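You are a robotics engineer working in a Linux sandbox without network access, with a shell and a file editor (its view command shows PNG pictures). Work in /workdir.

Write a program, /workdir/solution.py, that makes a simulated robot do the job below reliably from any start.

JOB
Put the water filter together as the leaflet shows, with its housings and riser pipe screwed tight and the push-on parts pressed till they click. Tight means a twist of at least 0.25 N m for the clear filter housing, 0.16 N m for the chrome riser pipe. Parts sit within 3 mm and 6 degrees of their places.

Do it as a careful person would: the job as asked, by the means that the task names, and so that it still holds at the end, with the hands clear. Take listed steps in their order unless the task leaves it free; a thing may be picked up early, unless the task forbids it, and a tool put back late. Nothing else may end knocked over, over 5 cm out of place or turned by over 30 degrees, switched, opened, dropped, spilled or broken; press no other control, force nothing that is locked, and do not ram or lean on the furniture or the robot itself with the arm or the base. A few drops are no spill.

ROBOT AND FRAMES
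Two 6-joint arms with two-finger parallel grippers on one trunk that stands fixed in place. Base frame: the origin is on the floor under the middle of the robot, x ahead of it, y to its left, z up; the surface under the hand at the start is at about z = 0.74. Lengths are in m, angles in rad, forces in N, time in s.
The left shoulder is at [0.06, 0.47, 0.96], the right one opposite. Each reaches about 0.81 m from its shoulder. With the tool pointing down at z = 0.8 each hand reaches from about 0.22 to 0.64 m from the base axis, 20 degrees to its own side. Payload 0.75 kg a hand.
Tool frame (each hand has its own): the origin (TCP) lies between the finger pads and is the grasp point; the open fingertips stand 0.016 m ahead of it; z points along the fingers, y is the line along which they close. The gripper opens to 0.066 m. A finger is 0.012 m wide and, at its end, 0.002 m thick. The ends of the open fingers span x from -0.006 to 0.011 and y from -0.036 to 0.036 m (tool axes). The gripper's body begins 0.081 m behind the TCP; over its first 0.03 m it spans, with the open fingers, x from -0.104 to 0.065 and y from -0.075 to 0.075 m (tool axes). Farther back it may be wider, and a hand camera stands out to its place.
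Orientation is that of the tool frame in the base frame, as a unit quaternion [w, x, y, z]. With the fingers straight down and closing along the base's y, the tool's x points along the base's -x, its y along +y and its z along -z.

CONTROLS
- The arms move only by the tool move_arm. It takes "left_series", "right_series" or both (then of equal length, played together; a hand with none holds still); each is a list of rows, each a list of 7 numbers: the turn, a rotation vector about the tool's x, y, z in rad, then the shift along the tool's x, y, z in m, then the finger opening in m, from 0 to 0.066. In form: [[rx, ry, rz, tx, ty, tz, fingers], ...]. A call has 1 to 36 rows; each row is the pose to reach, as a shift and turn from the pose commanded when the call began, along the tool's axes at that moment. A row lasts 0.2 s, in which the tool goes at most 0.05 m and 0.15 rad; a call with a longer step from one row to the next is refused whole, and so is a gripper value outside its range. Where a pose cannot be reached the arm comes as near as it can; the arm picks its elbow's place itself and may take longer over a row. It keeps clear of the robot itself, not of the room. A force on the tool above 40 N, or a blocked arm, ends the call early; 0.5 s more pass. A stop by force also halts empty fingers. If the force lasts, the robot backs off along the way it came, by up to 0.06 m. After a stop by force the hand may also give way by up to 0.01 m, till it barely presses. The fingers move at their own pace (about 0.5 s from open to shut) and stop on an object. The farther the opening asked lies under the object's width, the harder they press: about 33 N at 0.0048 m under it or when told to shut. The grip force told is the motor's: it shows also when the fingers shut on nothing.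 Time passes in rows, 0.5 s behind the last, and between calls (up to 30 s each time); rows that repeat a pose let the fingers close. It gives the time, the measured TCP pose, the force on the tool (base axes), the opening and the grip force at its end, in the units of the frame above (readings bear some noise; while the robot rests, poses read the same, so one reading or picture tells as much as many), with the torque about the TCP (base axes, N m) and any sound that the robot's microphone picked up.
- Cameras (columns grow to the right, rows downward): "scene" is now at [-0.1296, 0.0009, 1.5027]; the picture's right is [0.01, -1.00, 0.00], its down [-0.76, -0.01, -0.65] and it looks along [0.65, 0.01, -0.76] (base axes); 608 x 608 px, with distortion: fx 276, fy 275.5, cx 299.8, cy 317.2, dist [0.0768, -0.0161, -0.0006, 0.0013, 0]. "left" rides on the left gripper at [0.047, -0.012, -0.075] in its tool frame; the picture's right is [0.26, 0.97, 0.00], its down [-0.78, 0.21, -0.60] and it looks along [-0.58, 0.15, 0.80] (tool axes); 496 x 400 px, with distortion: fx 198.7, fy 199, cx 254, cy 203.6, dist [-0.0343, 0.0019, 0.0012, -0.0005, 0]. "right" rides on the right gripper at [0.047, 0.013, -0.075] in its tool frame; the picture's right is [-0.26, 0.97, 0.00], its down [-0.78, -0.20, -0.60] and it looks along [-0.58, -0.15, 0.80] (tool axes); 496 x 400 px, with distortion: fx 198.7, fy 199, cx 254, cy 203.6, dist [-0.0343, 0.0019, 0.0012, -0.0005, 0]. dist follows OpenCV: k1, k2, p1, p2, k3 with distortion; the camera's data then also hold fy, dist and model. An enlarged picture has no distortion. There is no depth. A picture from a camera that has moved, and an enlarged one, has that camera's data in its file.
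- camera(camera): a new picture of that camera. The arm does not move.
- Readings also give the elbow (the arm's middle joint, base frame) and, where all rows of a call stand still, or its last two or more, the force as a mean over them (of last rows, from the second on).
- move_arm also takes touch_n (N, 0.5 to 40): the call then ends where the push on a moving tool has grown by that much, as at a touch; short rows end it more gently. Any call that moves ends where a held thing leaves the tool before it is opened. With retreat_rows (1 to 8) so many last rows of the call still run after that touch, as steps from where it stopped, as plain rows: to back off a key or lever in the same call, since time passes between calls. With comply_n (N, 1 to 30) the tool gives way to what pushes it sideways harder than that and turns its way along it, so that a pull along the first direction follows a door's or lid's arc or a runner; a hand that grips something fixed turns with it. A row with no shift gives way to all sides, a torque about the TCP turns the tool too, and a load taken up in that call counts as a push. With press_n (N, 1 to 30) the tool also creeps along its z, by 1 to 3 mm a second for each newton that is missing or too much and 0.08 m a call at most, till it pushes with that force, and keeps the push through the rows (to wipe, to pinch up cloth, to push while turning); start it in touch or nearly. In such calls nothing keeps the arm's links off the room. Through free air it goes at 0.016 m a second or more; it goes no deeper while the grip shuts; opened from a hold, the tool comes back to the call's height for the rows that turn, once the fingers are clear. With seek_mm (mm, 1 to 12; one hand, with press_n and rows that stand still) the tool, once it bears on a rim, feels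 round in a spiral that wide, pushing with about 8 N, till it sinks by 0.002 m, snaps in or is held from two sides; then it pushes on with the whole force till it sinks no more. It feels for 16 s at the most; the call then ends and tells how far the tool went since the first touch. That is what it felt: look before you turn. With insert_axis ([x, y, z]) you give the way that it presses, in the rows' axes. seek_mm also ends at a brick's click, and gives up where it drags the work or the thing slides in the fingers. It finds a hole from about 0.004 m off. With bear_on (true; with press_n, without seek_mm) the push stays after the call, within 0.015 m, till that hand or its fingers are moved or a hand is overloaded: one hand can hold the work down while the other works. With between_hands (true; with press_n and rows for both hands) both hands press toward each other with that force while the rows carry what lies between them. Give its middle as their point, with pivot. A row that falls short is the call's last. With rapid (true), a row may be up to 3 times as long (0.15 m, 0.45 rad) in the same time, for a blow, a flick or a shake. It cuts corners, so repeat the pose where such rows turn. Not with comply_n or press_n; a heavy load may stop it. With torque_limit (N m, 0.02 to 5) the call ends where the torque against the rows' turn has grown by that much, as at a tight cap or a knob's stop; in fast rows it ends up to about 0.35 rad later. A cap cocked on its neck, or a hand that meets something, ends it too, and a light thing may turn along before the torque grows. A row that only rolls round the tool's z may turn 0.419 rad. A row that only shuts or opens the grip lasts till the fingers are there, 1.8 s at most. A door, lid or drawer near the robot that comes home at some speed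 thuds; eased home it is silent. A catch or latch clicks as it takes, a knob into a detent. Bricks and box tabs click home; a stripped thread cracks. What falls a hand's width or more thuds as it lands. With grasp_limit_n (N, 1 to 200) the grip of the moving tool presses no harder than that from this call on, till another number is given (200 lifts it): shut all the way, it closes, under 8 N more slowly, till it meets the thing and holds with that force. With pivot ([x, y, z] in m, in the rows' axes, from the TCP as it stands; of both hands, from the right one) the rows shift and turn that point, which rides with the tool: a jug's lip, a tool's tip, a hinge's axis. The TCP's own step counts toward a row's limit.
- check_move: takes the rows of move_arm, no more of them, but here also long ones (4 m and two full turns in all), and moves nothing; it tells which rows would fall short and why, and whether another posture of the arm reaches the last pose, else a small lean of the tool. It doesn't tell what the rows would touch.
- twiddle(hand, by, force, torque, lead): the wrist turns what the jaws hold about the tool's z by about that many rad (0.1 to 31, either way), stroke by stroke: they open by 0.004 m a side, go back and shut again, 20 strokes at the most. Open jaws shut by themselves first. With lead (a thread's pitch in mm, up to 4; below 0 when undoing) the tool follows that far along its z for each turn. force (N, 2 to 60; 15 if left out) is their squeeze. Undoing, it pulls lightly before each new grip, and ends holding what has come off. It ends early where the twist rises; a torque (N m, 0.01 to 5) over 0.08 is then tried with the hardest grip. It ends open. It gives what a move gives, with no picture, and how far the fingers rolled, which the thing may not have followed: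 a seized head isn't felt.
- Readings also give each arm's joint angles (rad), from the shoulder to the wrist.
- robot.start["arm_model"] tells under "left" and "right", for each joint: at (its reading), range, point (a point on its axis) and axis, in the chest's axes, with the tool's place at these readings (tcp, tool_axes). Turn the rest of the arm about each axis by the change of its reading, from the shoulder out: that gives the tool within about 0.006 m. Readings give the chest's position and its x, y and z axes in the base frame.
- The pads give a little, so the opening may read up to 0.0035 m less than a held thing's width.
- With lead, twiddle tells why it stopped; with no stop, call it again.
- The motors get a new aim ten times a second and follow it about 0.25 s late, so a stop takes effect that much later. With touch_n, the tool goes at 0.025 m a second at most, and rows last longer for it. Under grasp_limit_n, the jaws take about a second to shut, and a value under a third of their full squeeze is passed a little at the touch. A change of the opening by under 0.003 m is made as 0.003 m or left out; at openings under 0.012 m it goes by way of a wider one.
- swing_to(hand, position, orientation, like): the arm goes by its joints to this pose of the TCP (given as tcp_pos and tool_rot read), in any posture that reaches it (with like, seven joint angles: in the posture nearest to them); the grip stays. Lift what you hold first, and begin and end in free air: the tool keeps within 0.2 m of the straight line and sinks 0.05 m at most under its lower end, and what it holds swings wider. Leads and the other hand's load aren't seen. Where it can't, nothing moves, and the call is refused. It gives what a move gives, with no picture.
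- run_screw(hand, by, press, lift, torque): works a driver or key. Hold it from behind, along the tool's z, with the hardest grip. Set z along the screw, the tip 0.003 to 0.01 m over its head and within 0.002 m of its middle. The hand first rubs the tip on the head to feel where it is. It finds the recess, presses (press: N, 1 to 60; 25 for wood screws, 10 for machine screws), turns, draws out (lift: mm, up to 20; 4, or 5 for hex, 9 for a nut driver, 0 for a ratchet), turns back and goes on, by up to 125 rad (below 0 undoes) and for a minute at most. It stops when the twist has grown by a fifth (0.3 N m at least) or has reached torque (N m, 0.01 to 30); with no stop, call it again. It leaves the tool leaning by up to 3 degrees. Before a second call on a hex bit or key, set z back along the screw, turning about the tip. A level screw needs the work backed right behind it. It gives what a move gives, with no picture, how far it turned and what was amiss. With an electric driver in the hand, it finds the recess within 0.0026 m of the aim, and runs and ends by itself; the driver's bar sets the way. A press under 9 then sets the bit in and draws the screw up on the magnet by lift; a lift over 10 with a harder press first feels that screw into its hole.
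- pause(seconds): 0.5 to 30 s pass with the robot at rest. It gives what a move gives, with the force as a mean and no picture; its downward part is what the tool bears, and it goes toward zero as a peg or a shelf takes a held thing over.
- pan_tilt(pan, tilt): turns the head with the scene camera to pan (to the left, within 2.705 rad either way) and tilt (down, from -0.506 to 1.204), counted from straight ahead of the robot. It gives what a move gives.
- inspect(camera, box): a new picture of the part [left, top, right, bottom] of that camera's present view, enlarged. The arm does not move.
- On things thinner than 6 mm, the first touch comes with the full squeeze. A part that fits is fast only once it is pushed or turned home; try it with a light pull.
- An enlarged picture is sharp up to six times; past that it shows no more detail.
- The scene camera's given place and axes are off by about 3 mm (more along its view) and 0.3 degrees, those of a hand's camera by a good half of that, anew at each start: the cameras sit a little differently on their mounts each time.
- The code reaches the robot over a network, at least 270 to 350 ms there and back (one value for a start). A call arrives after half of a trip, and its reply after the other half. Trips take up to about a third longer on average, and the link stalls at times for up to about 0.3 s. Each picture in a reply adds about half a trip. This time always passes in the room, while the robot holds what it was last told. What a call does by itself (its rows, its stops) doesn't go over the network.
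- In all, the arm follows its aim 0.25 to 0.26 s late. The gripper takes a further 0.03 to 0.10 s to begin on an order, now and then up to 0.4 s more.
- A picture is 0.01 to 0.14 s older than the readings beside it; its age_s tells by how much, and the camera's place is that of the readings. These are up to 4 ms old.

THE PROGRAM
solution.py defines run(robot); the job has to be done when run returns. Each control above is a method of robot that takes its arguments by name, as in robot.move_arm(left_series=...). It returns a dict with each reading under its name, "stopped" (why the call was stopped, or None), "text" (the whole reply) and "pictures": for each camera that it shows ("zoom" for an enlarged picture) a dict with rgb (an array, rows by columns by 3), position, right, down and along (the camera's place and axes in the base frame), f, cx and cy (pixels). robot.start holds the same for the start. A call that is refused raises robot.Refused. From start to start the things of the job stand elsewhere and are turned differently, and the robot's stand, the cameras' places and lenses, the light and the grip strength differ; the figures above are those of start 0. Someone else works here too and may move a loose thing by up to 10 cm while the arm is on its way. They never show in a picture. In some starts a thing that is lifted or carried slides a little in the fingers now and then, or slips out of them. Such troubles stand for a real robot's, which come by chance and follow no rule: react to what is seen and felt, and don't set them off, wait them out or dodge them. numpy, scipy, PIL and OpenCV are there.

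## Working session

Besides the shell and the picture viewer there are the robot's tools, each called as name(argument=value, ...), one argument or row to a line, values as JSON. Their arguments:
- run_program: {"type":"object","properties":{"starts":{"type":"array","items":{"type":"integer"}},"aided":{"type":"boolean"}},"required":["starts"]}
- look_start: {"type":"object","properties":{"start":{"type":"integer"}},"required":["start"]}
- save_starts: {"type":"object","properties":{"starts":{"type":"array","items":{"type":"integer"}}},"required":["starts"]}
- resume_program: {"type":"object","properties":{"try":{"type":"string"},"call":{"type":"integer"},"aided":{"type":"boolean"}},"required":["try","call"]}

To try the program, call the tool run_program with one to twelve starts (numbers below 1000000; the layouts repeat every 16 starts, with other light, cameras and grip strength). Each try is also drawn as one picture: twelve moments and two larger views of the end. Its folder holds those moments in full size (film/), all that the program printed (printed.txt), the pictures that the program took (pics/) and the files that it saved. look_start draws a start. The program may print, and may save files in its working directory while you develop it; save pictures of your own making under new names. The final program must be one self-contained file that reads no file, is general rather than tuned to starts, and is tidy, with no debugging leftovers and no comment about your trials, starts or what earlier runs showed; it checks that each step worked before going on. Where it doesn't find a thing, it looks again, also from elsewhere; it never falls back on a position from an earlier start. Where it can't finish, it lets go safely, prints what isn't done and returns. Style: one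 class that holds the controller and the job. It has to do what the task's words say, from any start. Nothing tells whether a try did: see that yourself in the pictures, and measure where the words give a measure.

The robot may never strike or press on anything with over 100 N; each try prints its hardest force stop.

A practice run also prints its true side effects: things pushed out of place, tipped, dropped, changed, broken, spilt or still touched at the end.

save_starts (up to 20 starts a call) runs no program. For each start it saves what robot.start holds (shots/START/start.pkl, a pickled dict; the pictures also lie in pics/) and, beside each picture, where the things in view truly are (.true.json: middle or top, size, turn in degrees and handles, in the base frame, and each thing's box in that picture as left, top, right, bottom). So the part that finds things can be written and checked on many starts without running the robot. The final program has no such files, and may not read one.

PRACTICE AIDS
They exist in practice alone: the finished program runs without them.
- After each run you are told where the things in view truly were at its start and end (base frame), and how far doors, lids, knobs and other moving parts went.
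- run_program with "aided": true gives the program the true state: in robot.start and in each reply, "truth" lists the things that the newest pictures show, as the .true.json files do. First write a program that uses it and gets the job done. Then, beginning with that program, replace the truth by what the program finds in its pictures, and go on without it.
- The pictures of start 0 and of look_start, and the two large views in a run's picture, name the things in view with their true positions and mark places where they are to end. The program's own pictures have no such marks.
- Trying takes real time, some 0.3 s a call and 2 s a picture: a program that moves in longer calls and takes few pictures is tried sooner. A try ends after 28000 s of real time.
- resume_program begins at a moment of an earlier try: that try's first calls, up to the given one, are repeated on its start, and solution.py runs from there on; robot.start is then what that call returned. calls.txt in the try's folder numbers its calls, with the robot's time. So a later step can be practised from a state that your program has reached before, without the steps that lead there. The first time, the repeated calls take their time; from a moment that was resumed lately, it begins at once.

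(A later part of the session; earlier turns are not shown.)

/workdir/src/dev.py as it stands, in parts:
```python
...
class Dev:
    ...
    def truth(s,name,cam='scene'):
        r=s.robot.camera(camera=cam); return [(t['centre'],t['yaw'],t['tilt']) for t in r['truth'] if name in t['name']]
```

```bash
cd /workdir; cat tools.sh; ls -la . src tmp data runs; cat src/kin.py src/dev.py src/vis0.py
```

```text
last(){ ls -d /workdir/runs/* | tail -1; }
.:
total 52
drwxr-xr-x  9 agent agent 4096 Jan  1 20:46 .
drwxr-xr-x 22 root  root  4096 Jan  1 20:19 ..
drwxr-xr-x 18 agent agent 4096 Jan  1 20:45 data
drwxr-xr-x  2 agent agent 4096 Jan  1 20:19 pics
drwxr-xr-x 24 agent agent 4096 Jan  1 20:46 runs
drwxr-xr-x 18 agent agent 4096 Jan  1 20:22 shots
-rw-r--r--  1 agent agent 4581 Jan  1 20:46 solution.py
drwxr-xr-x  2 agent agent 4096 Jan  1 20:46 src
drwxr-xr-x  3 agent agent 4096 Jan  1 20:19 start0
drwxr-xr-x  2 agent agent 4096 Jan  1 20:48 tmp
-rw-r--r--  1 agent agent   43 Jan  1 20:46 tools.sh

data:
total 111708
drwxr-xr-x 18 agent agent     4096 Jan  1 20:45 .
drwxr-xr-x  9 agent agent     4096 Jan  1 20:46 ..
-rw-r--r--  1 agent agent 15347540 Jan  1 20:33 exp1.pkl
-rw-r--r--  1 agent agent 49480268 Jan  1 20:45 exp3_0.pkl
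-rw-r--r--  1 agent agent 49482430 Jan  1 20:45 exp3_22.pkl
drwxr-xr-x  4 agent agent     4096 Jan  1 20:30 ov0
drwxr-xr-x  4 agent agent     4096 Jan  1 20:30 ov1
drwxr-xr-x  4 agent agent     4096 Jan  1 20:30 ov10
drwxr-xr-x  4 agent agent     4096 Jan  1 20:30 ov11
drwxr-xr-x  4 agent agent     4096 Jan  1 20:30 ov12
drwxr-xr-x  4 agent agent     4096 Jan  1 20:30 ov13
drwxr-xr-x  4 agent agent     4096 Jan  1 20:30 ov14
drwxr-xr-x  4 agent agent     4096 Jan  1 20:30 ov15
drwxr-xr-x  4 agent agent     4096 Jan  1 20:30 ov2
drwxr-xr-x  4 agent agent     4096 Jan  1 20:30 ov3
drwxr-xr-x  4 agent agent     4096 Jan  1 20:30 ov4
drwxr-xr-x  4 agent agent     4096 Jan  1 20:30 ov5
drwxr-xr-x  4 agent agent     4096 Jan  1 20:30 ov6
drwxr-xr-x  4 agent agent     4096 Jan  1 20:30 ov7
drwxr-xr-x  4 agent agent     4096 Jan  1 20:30 ov8
drwxr-xr-x  4 agent agent     4096 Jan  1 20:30 ov9

runs:
total 96
drwxr-xr-x 24 agent agent 4096 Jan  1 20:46 .
drwxr-xr-x  9 agent agent 4096 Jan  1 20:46 ..
drwxr-xr-x  4 agent agent 4096 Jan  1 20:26 002_start0
drwxr-xr-x  4 agent agent 4096 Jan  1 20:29 004_start0
drwxr-xr-x  4 agent agent 4096 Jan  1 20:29 004_start1
drwxr-xr-x  4 agent agent 4096 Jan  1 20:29 004_start2
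drwxr-xr-x  4 agent agent 4096 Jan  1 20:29 004_start3
drwxr-xr-x  4 agent agent 4096 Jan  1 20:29 004_start4
drwxr-xr-x  4 agent agent 4096 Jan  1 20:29 004_start5
drwxr-xr-x  4 agent agent 4096 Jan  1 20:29 004_start6
drwxr-xr-x  4 agent agent 4096 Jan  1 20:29 004_start7
drwxr-xr-x  4 agent agent 4096 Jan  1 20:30 005_start10
drwxr-xr-x  4 agent agent 4096 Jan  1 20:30 005_start11
drwxr-xr-x  4 agent agent 4096 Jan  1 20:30 005_start12
drwxr-xr-x  4 agent agent 4096 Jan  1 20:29 005_start13
drwxr-xr-x  4 agent agent 4096 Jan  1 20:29 005_start14
drwxr-xr-x  4 agent agent 4096 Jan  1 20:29 005_start15
drwxr-xr-x  4 agent agent 4096 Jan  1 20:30 005_start8
drwxr-xr-x  4 agent agent 4096 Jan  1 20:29 005_start9
drwxr-xr-x  4 agent agent 4096 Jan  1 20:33 006_start0
drwxr-xr-x  4 agent agent 4096 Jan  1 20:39 007_start0
drwxr-xr-x  4 agent agent 4096 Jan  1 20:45 008_start0
drwxr-xr-x  4 agent agent 4096 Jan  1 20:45 008_start22
drwxr-xr-x  4 agent agent 4096 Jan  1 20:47 009_start0

src:
total 36
drwxr-xr-x 2 agent agent 4096 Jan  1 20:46 .
drwxr-xr-x 9 agent agent 4096 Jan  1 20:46 ..
-rw-r--r-- 1 agent agent 1841 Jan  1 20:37 dev.py
-rw-r--r-- 1 agent agent 1491 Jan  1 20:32 exp1.py
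-rw-r--r-- 1 agent agent 1016 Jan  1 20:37 exp2.py
-rw-r--r-- 1 agent agent 1953 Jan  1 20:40 exp3.py
-rw-r--r-- 1 agent agent  644 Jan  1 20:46 exp4.py
-rw-r--r-- 1 agent agent 2593 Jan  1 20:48 kin.py
-rw-r--r-- 1 agent agent 1472 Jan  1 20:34 vis0.py

tmp:
total 6664
drwxr-xr-x 2 agent agent    4096 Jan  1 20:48 .
drwxr-xr-x 9 agent agent    4096 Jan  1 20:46 ..
-rw-r--r-- 1 agent agent   33105 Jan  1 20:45 a.png
-rw-r--r-- 1 agent agent 2805631 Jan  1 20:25 all.png
-rw-r--r-- 1 agent agent 3953317 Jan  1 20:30 b.png
-rw-r--r-- 1 agent agent    5719 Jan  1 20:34 ba.py
-rw-r--r-- 1 agent agent    1123 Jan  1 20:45 fr.py
-rw-r--r-- 1 agent agent    1372 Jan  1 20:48 fr2.py
import numpy as np, cv2
from scipy.spatial.transform import Rotation as Rot
def rx(a): c,s=np.cos(a),np.sin(a); return np.array([[1,0,0],[0,c,-s],[0,s,c]])
def ry(a): c,s=np.cos(a),np.sin(a); return np.array([[c,0,s],[0,1,0],[-s,0,c]])
def rz(a): c,s=np.cos(a),np.sin(a); return np.array([[c,-s,0],[s,c,0],[0,0,1]])
def pose(R,p):
    T=np.eye(4); T[:3,:3]=R; T[:3,3]=p; return T
def inv(T): return pose(T[:3,:3].T,-T[:3,:3].T@T[:3,3])
def quat(R): x,y,z,w=Rot.from_matrix(R).as_quat(); return [w,x,y,z]
def qmat(q): return Rot.from_quat([q[1],q[2],q[3],q[0]]).as_matrix()
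def rvec(R): return Rot.from_matrix(R).as_rotvec()
def rmat(v): return Rot.from_rotvec(v).as_matrix()
SG={'left':-1,'right':1}
SH={'left':np.array([0.06,0.47,0.96]),'right':np.array([0.06,-0.47,0.96])}
TOOL=np.array([[0,0,1],[0,1,0],[-1,0,0.]])
LIM=np.array([[-3.054,3.054],[-1.815,1.222],[0.035,3.107],[-3.054,3.054],[-1.833,2.199],[-3.054,3.054]])
def fk(h,q):
    s=SG[h]; R=rz(s*q[0])@ry(q[1]); p=SH[h]+R@[0.06,0,0.3]
    R=R@ry(q[2]-np.pi/2); p=p+R@[0.3,0,0]
    R=R@rx(s*q[3])@ry(q[4])@rx(s*q[5]); p=p+R@[0.2,0,0]
    return pose(R@TOOL,p)
def ik(h,T):
    s=SG[h]; w=T[:3,3]-0.2*T[:3,2]-SH[h]; hd=np.arctan2(w[1],w[0]); r=np.hypot(w[0],w[1]); d=np.linalg.norm(w)
    a=np.hypot(0.06,0.3); off=np.arctan2(0.06,0.3)
    if d>a+0.3-1e-4: return []
    A=np.arccos((a*a+d*d-0.09)/(2*a*d)); B=np.arccos((a*a+0.09-d*d)/(2*a*0.3))
    q2=np.arctan2(r,w[2])-A-off; q3=np.pi-B+off
    M=(rz(hd)@ry(q2+q3-np.pi/2)).T@T[:3,:3]@TOOL.T
    out=[]
    for k in (1,-1):
        q5=k*np.arccos(np.clip(M[0,0],-1,1)); q4=np.arctan2(k*M[1,0],-k*M[2,0]); q6=np.arctan2(k*M[0,1],k*M[0,2])
        q=np.array([s*hd,q2,q3,s*q4,q5,s*q6])
        if np.all(q>LIM[:,0]) and np.all(q<LIM[:,1]): out.append(q)
    return out
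def tool(heading,tilt,roll=0):
    "tool z leans by tilt from straight down toward heading; roll 0 = camera on the under/near side"
    return rz(heading)@ry(np.pi/2-tilt)@TOOL@rz(roll)
def q6(j): return np.array([j[0],j[1],j[3],j[4],j[5],j[6]])
def q7(q): return [float(v) for v in (q[0],q[1],0,q[2],q[3],q[4],q[5])]
def jac(h,q):
    T=fk(h,q); J=np.zeros((6,6))
    for j in range(6):
        d=np.zeros(6); d[j]=1e-6; U=fk(h,q+d); J[:3,j]=(U[:3,3]-T[:3,3])/1e-6; J[3:,j]=rvec(U[:3,:3]@T[:3,:3].T)/1e-6
    return J
def qest(h,r):
    q=q6(r[h+'_joint angles']); T=fk(h,q); J=jac(h,q)
    e=np.r_[np.array(r[h+'_tcp_pos'])-T[:3,3],rvec(qmat(r[h+'_tool_rot'])@T[:3,:3].T)]
    w=np.array([1/.15]*3+[1/.8]*3)
    return q+np.linalg.lstsq(np.vstack([J*w[:,None],np.eye(6)/.8]),np.r_[e*w,np.zeros(6)],rcond=None)[0]
import pickle,time
np.set_printoptions(precision=1,suppress=True,linewidth=170)
class Dev:
    def __init__(s,robot):
        s.robot=robot; s.r=robot.start; s.cmd={h:s.at(h) for h in SG}; s.op={h:s.r[h+'_opening'] for h in SG}
    def at(s,h): return pose(qmat(s.r[h+'_tool_rot']),s.r[h+'_tcp_pos'])
    def note(s,r):
        return ' | '.join(l for l in r['text'].split('\n') if not l.startswith(('left_','right_','chest','head pan','time_s')) and 'joints allow' not in l)
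    def show(s,h,tag=''):
        T=s.at(h); r=s.r
        print(tag,'t',r['time_s'],'pos',T[:3,3]*1e3,'err',(T[:3,3]-s.cmd[h][:3,3])*1e3,np.degrees(rvec(T[:3,:3]@s.cmd[h][:3,:3].T)),'F',r[h+'_ft_force'],'M',r[h+'_moment'],'op',r[h+'_opening'],r[h+'_grip_force'],r['stopped'] or '',s.note(r))
    def swing(s,h,T):
        q0=q6(s.r[h+'_joint angles']); q=min(ik(h,T),key=lambda q:abs(q[3])+0*abs(q-q0).sum())
        s.r=s.robot.swing_to(hand=h,position=[float(v) for v in T[:3,3]],orientation=quat(T[:3,:3]),like=q7(q)); s.cmd[h]=T.copy()
    def move(s,h,T,op=None,step=0.03,turn=0.12,hold=0,**kw):
        if op is not None: s.op[h]=op
        D=inv(s.cmd[h])@T; v=rvec(D[:3,:3]); d=D[:3,3]
        n=int(min(36-hold,max(1,np.ceil(np.linalg.norm(d)/step),np.ceil(np.linalg.norm(v)/turn))))
        rows=[[float(x) for x in (*(v*min(k/n,1)),*(d*min(k/n,1)),s.op[h])] for k in range(1,n+1+hold)]
        s.r=s.robot.move_arm(**{h+'_series':rows},**kw); s.cmd[h]=T.copy()
        if s.r['stopped'] or 'press_n' in kw: s.cmd[h]=s.at(h)
        return s.r
    def shift(s,h,d,**kw):
        T=s.cmd[h].copy(); T[:3,3]+=d; return s.move(h,T,**kw)
    def grip(s,h,op,**kw): return s.move(h,s.cmd[h],op=op,**kw)
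    def truth(s,name,cam='scene'):
        r=s.robot.camera(camera=cam); return [(t['centre'],t['yaw'],t['tilt']) for t in r['truth'] if name in t['name']]
from kin import *
from scipy.ndimage import map_coordinates, gaussian_filter1d
def campose(p):
    R=np.column_stack([p['right'],p['down'],p['along']]); U,_,V=np.linalg.svd(R); return pose(U@V,p['position'])
def proj(p,C,X):
    c=(X-C[:3,3])@C[:3,:3]; z=np.maximum(c[...,2],1e-3); x,y=c[...,0]/z,c[...,1]/z
    if 'dist' in p:
        k1,k2,p1,p2,k3=p['dist']; r=np.minimum(x*x+y*y,4); k=1+r*(k1+r*(k2+r*k3))
        x,y=x*k+2*p1*x*y+p2*(r+2*x*x),y*k+p1*(r+2*y*y)+2*p2*x*y
    return np.stack([p['f']*x+p['cx'],p.get('fy',p['f'])*y+p['cy']],-1)
def circle(c,r,n=40):
    a=np.arange(n)*2*np.pi/n; u=np.c_[np.cos(a),np.sin(a),0*a]
    return np.array(c)+r*u, np.c_[-u[:,1],u[:,0],0*a]
def rod(a,b,r,eye,n,sides=(1,-1)):
    a,b=np.array(a,float),np.array(b,float); d=(b-a)/np.linalg.norm(b-a); e=eye-a; e=e-d*(e@d); D=np.linalg.norm(e); e/=D
    k=min(r/D,1); P=[]
    for s in sides:
        o=r*(k*e+s*np.sqrt(1-k*k)*np.cross(d,e)); P.append(a+o+(b-a)*((np.arange(n)+.5)/n)[:,None])
    P=np.vstack(P); return P,np.tile(d,(len(P),1))
def profiles(img,uv,nrm,L,step=0.5):
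    s=np.arange(-L,L+step/2,step); t=np.c_[-nrm[:,1],nrm[:,0]]; acc=0
    for k in (-1,0,1):
        q=(uv+k*t)[:,None]+s[None,:,None]*nrm[:,None]
        acc=acc+cv2.remap(img,q[...,0].astype(np.float32),q[...,1].astype(np.float32),cv2.INTER_LINEAR,borderMode=cv2.BORDER_REPLICATE)
    g=gaussian_filter1d(acc/3,1.4,axis=1,order=1)/step
    return s,g
def delta(x): return pose(rmat(x[:3]),x[3:6])
```

```bash
cd /workdir; cat src/exp3.py; cat tmp/ba.py; ls data/ov0/pics; python3 -c "
import json;t=json.load(open('data/ov0/truth.json'));print(json.dumps(t)[:3000])"
```

```text
def run(robot):
    s=Dev(robot); rng=np.random.default_rng(1); log=[]
    b=[t for t in robot.start['truth'] if 'base' in t['name']][0]; B=np.array(b['centre'])
    park={'left':pose(tool(0,0),[0.25,0.58,1.1]),'right':pose(tool(0,0),[0.25,-0.58,1.1])}
    for h in SG: s.swing(h,park[h])
    r=robot.camera(camera='scene'); p=r['pictures']['scene']; d=B-p['position']
    u=p['f']*(d@p['right'])/(d@p['along'])+p['cx']; v=p['f']*(d@p['down'])/(d@p['along'])+p['cy']
    log.append(('scene',None,None,robot.inspect(camera='scene',box=[int(u-55),int(v-55),int(u+55),int(v+55)]),r['truth']))
    for h in SG:
        p=robot.start['pictures'][h]; s0=robot.start
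        Tc=inv(pose(qmat(s0[h+'_tool_rot']),s0[h+'_tcp_pos']))@pose(np.column_stack([p['right'],p['down'],p['along']]),p['position'])
        n=0
        while n<20:
            P=np.array([rng.uniform(.25,.6),-SG[h]*rng.uniform(-.1,.33),rng.uniform(.9,.98)])
            rad=np.arctan2(*(P-SH[h])[1::-1])
            T=pose(tool(rad+rng.uniform(-1.6,1.6),rng.uniform(-.3,1.0),rng.uniform(-3,3)),P)
            q=[q for q in ik(h,T) if abs(q[3])<1.7]
            if not q or q[0][2]<0.75 or abs(q[0][4])<.25 or abs(q[0][5])>2.8: continue
            c=(inv(T@Tc)@np.r_[B,1])[:3]
            if c[2]<.05 or np.linalg.norm(c)>.3 or not(abs(c[0]/c[2])<.5 and -.75<c[1]/c[2]<-.3): continue
            if min((T@[x,y,-.081,1])[2] for x,y in ((-.104,0),(.065,.075),(.065,-.075)))<.9: continue
            n+=1
            try: s.swing(h,T)
            except robot.Refused as e: print('refused',e); continue
            log.append(('swing',h,T,s.r,None))
            for k in range(3):
                D=pose(rmat(rng.normal(size=3)*[.03,.015,.01][k]),rng.normal(size=3)*[.012,.005,.003][k])
                s.move(h,s.cmd[h]@D); log.append(('move',h,s.cmd[h].copy(),s.r,robot.camera(camera=h)['pictures'][h] if k!=1 else None))
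        s.swing(h,park[h])
    pickle.dump(log,open('log.pkl','wb'))
import sys; sys.path.insert(0,'/workdir/src')
from vis0 import *
import pickle,json,glob
from PIL import Image
from scipy.optimize import least_squares
np.set_printoptions(precision=2,suppress=True,linewidth=170)
names=['pitch','h','rin','zb','rtop','rout','zout','rsp','zsp','sx','rso','rsi','zso','tx','rst','zst','rho']
G0=np.array([78,32,17.5,48,20,21.5,46,4.5,47,-136,9,5,46,136,5,44,2.5])
def model(g,eye):
    g=dict(zip(names,g/1000)); E=[]
    for k in (-1,0,1):
        x=k*g['pitch']
        P,T=circle([x,0,g['zb']],g['rin']); N=P-[x,0,g['zb']]; E.append((P,T,-1,np.ones(len(P),bool)))
        P,T=circle([x,0,g['zout']],g['rout']); N=(P-[x,0,g['zout']])/g['rout']; v=eye-P; v/=np.linalg.norm(v,axis=1)[:,None]
        E.append((P,T,1,((N*v).sum(1)<-0.05)))
        P,T=circle([x,0,g['zsp']],g['rsp'],16); N=(P-[x,0,g['zsp']]); E.append((P,T,-1,np.ones(16,bool)))
    P,T=circle([g['sx'],0,g['zso']],g['rso'],24); v=eye-P; E.append((P,T,0,np.ones(24,bool)))
    P,T=rod([g['sx'],0,g['h']+.003],[g['sx'],0,g['zso']-.002],g['rso'],eye,5); E.append((P,T,0,np.ones(10,bool)))
    P,T=rod([g['tx'],0,g['h']+.003],[g['tx'],0,g['zst']-.002],g['rst'],eye,5); E.append((P,T,0,np.ones(10,bool)))
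    P,T=circle([g['tx'],0,g['zst']],g['rst'],16); N=P-[g['tx'],0,g['zst']]; E.append((P,T,0,(N*(eye-P)).sum(1)<0))
    r=g['rho']; a,b,z=.158-r,.045-r,g['h']-r
    for A,B,n,N in (([-.15,b,z],[.15,b,z],50,[0,1,0]),([.15,-b,z],[-.15,-b,z],50,[0,-1,0]),([a,.038,z],[a,-.038,z],15,[1,0,0]),([-a,-.038,z],[-a,.038,z],15,[-1,0,0])):
        P,T=rod(A,B,r,eye,n,(1,-1)); o=P-np.array(A); up=(o@np.array(N)*0+ (o@np.array(N)))>0
        E.append((P,T,0,up&((eye-P)@np.array(N)<0)))
    return np.vstack([e[0] for e in E]),np.vstack([e[1] for e in E]),np.concatenate([np.full(len(e[0]),e[2]) for e in E]),np.concatenate([e[3] for e in E])
def corr(p,C,g,L):
    P,T,pol,vis=model(g,C[:3,3]); uv=proj(p,C,P); t=proj(p,C,P+1e-4*T)-uv; t/=np.linalg.norm(t,axis=1)[:,None]+1e-12
    n=np.c_[t[:,1],-t[:,0]]; H,W=p['rgb'].shape[:2]
    n*=np.where((( proj(p,C,P+1e-4*np.cross(T,[0,0,1.]))-uv)*n).sum(1)<0,-1,1)[:,None]
    vis=vis&(uv[:,0]>4)&(uv[:,0]<W-4)&(uv[:,1]>4)&(uv[:,1]<H-4)
    if 'mask' in p: vis&=~p['mask'][np.clip(uv[:,1].astype(int),0,H-1),np.clip(uv[:,0].astype(int),0,W-1)]
    s,gr=profiles(p['rgb'].astype(np.float32),uv,n,L)
    m=np.linalg.norm(gr,axis=2); lum=gr.sum(2)*pol[:,None]; m[lum*np.array([1])<0]*=0
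    pol_=pol
    return P,uv,n,vis,s,m
def solve(p,C,g,sig):
    for L,sg in ((30,1),(8,.25),(4,.08)):
        P,uv,n,vis,s,m=corr(p,C,g,L)
        J=np.array([((proj(p,C@delta(e*1e-5),P)-uv)*n).sum(1)/1e-5 for e in np.eye(6)]).T[vis]; m=m[vis]; m=m/(m+8)
        mu=np.zeros(6); S=np.diag((sig*sg)**2); rng=np.random.default_rng(0)
        for it in range(14):
            X=rng.multivariate_normal(mu,S,1500); o=X@J.T; spread=np.median(o.std(0))
            mm=gaussian_filter1d(m,max(spread*0.5,.5),axis=1)
            sc=mm[np.arange(len(J))[None],np.clip(np.round((o+L)*2).astype(int),0,len(s)-1)].sum(1)
            el=X[np.argsort(-sc)[:80]]; mu=el.mean(0); S=np.cov(el.T)*1.5+1e-14*np.eye(6)
        C=C@delta(mu)
    return C
if __name__=='__main__':
    Lg=pickle.load(open('/workdir/data/exp1.pkl','rb'))
    B=pose(rz(np.radians(-168)),[.436,.074,.74])
    V=[]
    cams=[r['pictures']['left'] for t,r,T in Lg if t=='cam']; rd=[r for t,r,T in Lg if t=='move']
    mask=cv2.dilate((np.max([p['rgb'].max(2) for p in cams],0)<90).astype(np.uint8),np.ones((7,7)))>0
    for p in cams: p['mask']=mask; V.append([p,inv(B)@campose(p)])
    g=G0.astype(float)
    g=np.array([78,32,17.5,48,20,21.5,46,4.5,47,-136,9,5,46,136,5,44,2.5],float)
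    for v in V: v[1]=solve(v[0],v[1],g,np.array([.04]*3+[.005]*3))
    for i in range(16):
        f=sorted(glob.glob(f'/workdir/data/ov{i}/pics/*_zoom.png'))[0]; p=json.load(open(f[:-3]+'json')); p['rgb']=np.array(Image.open(f))[...,:3]
        t=json.load(open(f'/workdir/data/ov{i}/truth.json'))[0]; Bi=pose(rz(np.radians(t['yaw'])),[*t['centre'][:2],.74])
        if i%3==0: V.append([p,solve(p,inv(Bi)@campose(p),g,np.array([.005]*3+[.004]*3))])
    for it in range(5):
        O=[]
        for p,C in V:
            P,uv,n,vis,s,m=corr(p,C,g,4 if it<3 else 2.5); k=m.argmax(1); ok=vis&(m.max(1)>4)&(k>0)&(k<len(s)-1); k=np.clip(k,1,len(s)-2); r=np.arange(len(k))
            a,b,c=m[r,k-1],m[r,k],m[r,k+1]; off=s[k]+.25*(a-c)/(a-2*b+c-1e-9)
            O.append((ok,uv+off[:,None]*n,n))
        def res(x):
            out=[(x[:len(g)]-G0)*.05]
            for j,((p,C),(ok,q,n)) in enumerate(zip(V,O)):
                D=C@delta(x[len(g)+6*j:][:6]*1e-3); P=model(x[:len(g)],D[:3,3])[0]
                out.append(((proj(p,D,P)-q)*n).sum(1)[ok])
            return np.concatenate(out)
        r=least_squares(res,np.r_[g,np.zeros(6*len(V))],loss='cauchy',f_scale=.4,max_nfev=8,diff_step=None)
        for j,v in enumerate(V): v[1]=v[1]@delta(r.x[len(g)+6*j:][:6]*1e-3)
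        g=r.x[:len(g)]; print(dict(zip(names,g.round(2).tolist())),np.median(abs(r.fun)))
    W=np.zeros((1200,1984,3),np.uint8)
    for k,((p,C),r) in enumerate(zip(V,rd)):
        Tr=pose(qmat(r['left_tool_rot']),r['left_tcp_pos']); Tt=B@C@inv(campose(p))@Tr
        print(k,'dpos',(Tt[:3,3]-Tr[:3,3])*1e3,'drot base',np.degrees(rvec(Tt[:3,:3]@Tr[:3,:3].T)),'tool',np.degrees(rvec(Tr[:3,:3].T@Tt[:3,:3])),q6(r['left_joint angles']), np.degrees(min(ik('left',Tt),key=lambda q:abs(q-q6(r['left_joint angles'])).sum())-q6(r['left_joint angles'])))
        im=p['rgb'].copy(); P,uv,n,vis,s,m=corr(p,C,g,3)
        for u in uv[vis]: im[int(round(u[1])),int(round(u[0]))]=(255,0,0)
        W[k//4*400:k//4*400+400,k%4*496:k%4*496+496]=im
    Image.fromarray(W).save('/workdir/tmp/a.png')
000_left.json
000_left.png
000_right.json
000_right.png
000_scene.json
000_scene.png
004_scene.json
004_scene.png
005_zoom.json
005_zoom.png
006_zoom.json
006_zoom.png
007_zoom.json
007_zoom.png
008_zoom.json
008_zoom.png
009_zoom.json
009_zoom.png
[{"name": "white filter base", "centre": [0.436, 0.074, 0.764], "size": [0.316, 0.09, 0.048], "yaw": -168.0, "tilt": 0, "foot_top_z": [0.74, 0.788]}, {"name": "red seal ring", "centre": [0.362, 0.417, 0.757], "size": [0.053, 0.053, 0.004], "yaw": 101.0, "tilt": 0, "foot_top_z": [0.755, 0.759]}, {"name": "white sediment cartridge", "centre": [0.511, -0.276, 0.788], "size": [0.03, 0.03, 0.08], "yaw": 48.0, "tilt": 0, "foot_top_z": [0.748, 0.828]}, {"name": "red seal ring", "centre": [0.377, 0.34, 0.757], "size": [0.053, 0.053, 0.004], "yaw": 101.0, "tilt": 0, "foot_top_z": [0.755, 0.759]}, {"name": "black carbon cartridge", "centre": [0.573, -0.324, 0.788], "size": [0.03, 0.03, 0.08], "yaw": 89.0, "tilt": 0, "foot_top_z": [0.748, 0.828]}, {"name": "red seal ring",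 "centre": [0.391, 0.264, 0.757], "size": [0.053, 0.053, 0.004], "yaw": 101.0, "tilt": 0, "foot_top_z": [0.755, 0.759]}, {"name": "green mineral cartridge", "centre": [0.632, -0.122, 0.78], "size": [0.03, 0.03, 0.08], "yaw": 44.0, "tilt": 0, "foot_top_z": [0.74, 0.82]}, {"name": "clear filter housing", "centre": [0.457, 0.421, 0.774], "size": [0.054, 0.054, 0.091], "yaw": -16.0, "tilt": 91, "foot_top_z": [0.736, 0.813]}, {"name": "clear filter housing", "centre": [0.505, 0.364, 0.793], "size": [0.054, 0.054, 0.091], "yaw": 101.0, "tilt": 0, "foot_top_z": [0.748, 0.839]}, {"name": "clear filter housing", "centre": [0.481, 0.295, 0.774], "size": [0.054, 0.054, 0.091], "yaw": 90.0, "tilt": 91, "foot_top_z": [0.74, 0.809]}, {"name": "chrome riser pipe", "centre": [0.441, -0.253, 0.759], "size": [0.028, 0.028, 0.088], "yaw": -98.0, "tilt": 96, "foot_top_z": [0.738, 0.78]}, {"name": "chrome swivel spout", "centre": [0.387, -0.354, 0.757], "size": [0.024, 0.072, 0.037], "yaw": -108.0, "tilt": 90, "foot_top_z": [0.741, 0.773]}, {"name": "blue tap knob", "centre": [0.47, -0.336, 0.756], "size": [0.026, 0.026, 0.016], "yaw": 129.0, "tilt": 0, "foot_top_z": [0.748, 0.764]}, {"name": "orange hose connector", "centre": [0.49, -0.22, 0.757], "size": [0.018, 0.018, 0.043], "yaw": 30.0, "tilt": 90, "foot_top_z": [0.746, 0.767]}]
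```

View /workdir/start0/pics/000_scene.png

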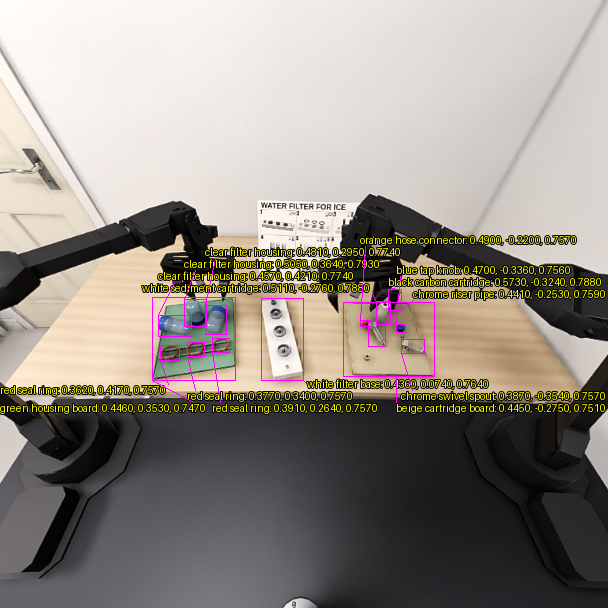

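```bash
cd /workdir; python3 -c "
from PIL import Image
import glob
fs=sorted(glob.glob('data/ov0/pics/*_zoom.png'))+['data/ov0/pics/004_scene.png']
W=Image.new('RGB',(1824,1216))
for i,f in enumerate(fs): W.paste(Image.open(f),(i%3*608,i//3*608))
W.save('tmp/a.png')
import pickle,numpy as np
L=pickle.load(open('data/exp3_22.pkl','rb'))
P=[l[4] for l in L[1:] if l[4] is not None]
print(len(P),P[0].keys())
W=Image.new('RGB',(496*4,400*3))
for i,p in enumerate(P[::7][:12]): W.paste(Image.fromarray(p['rgb']),(i%4*496,i//4*400))
W.save('tmp/b.png')
"
```

```text
80 dict_keys(['position', 'right', 'down', 'along', 'f', 'cx', 'cy', 'fy', 'dist', 'model', 'age_s', 'rgb'])
```

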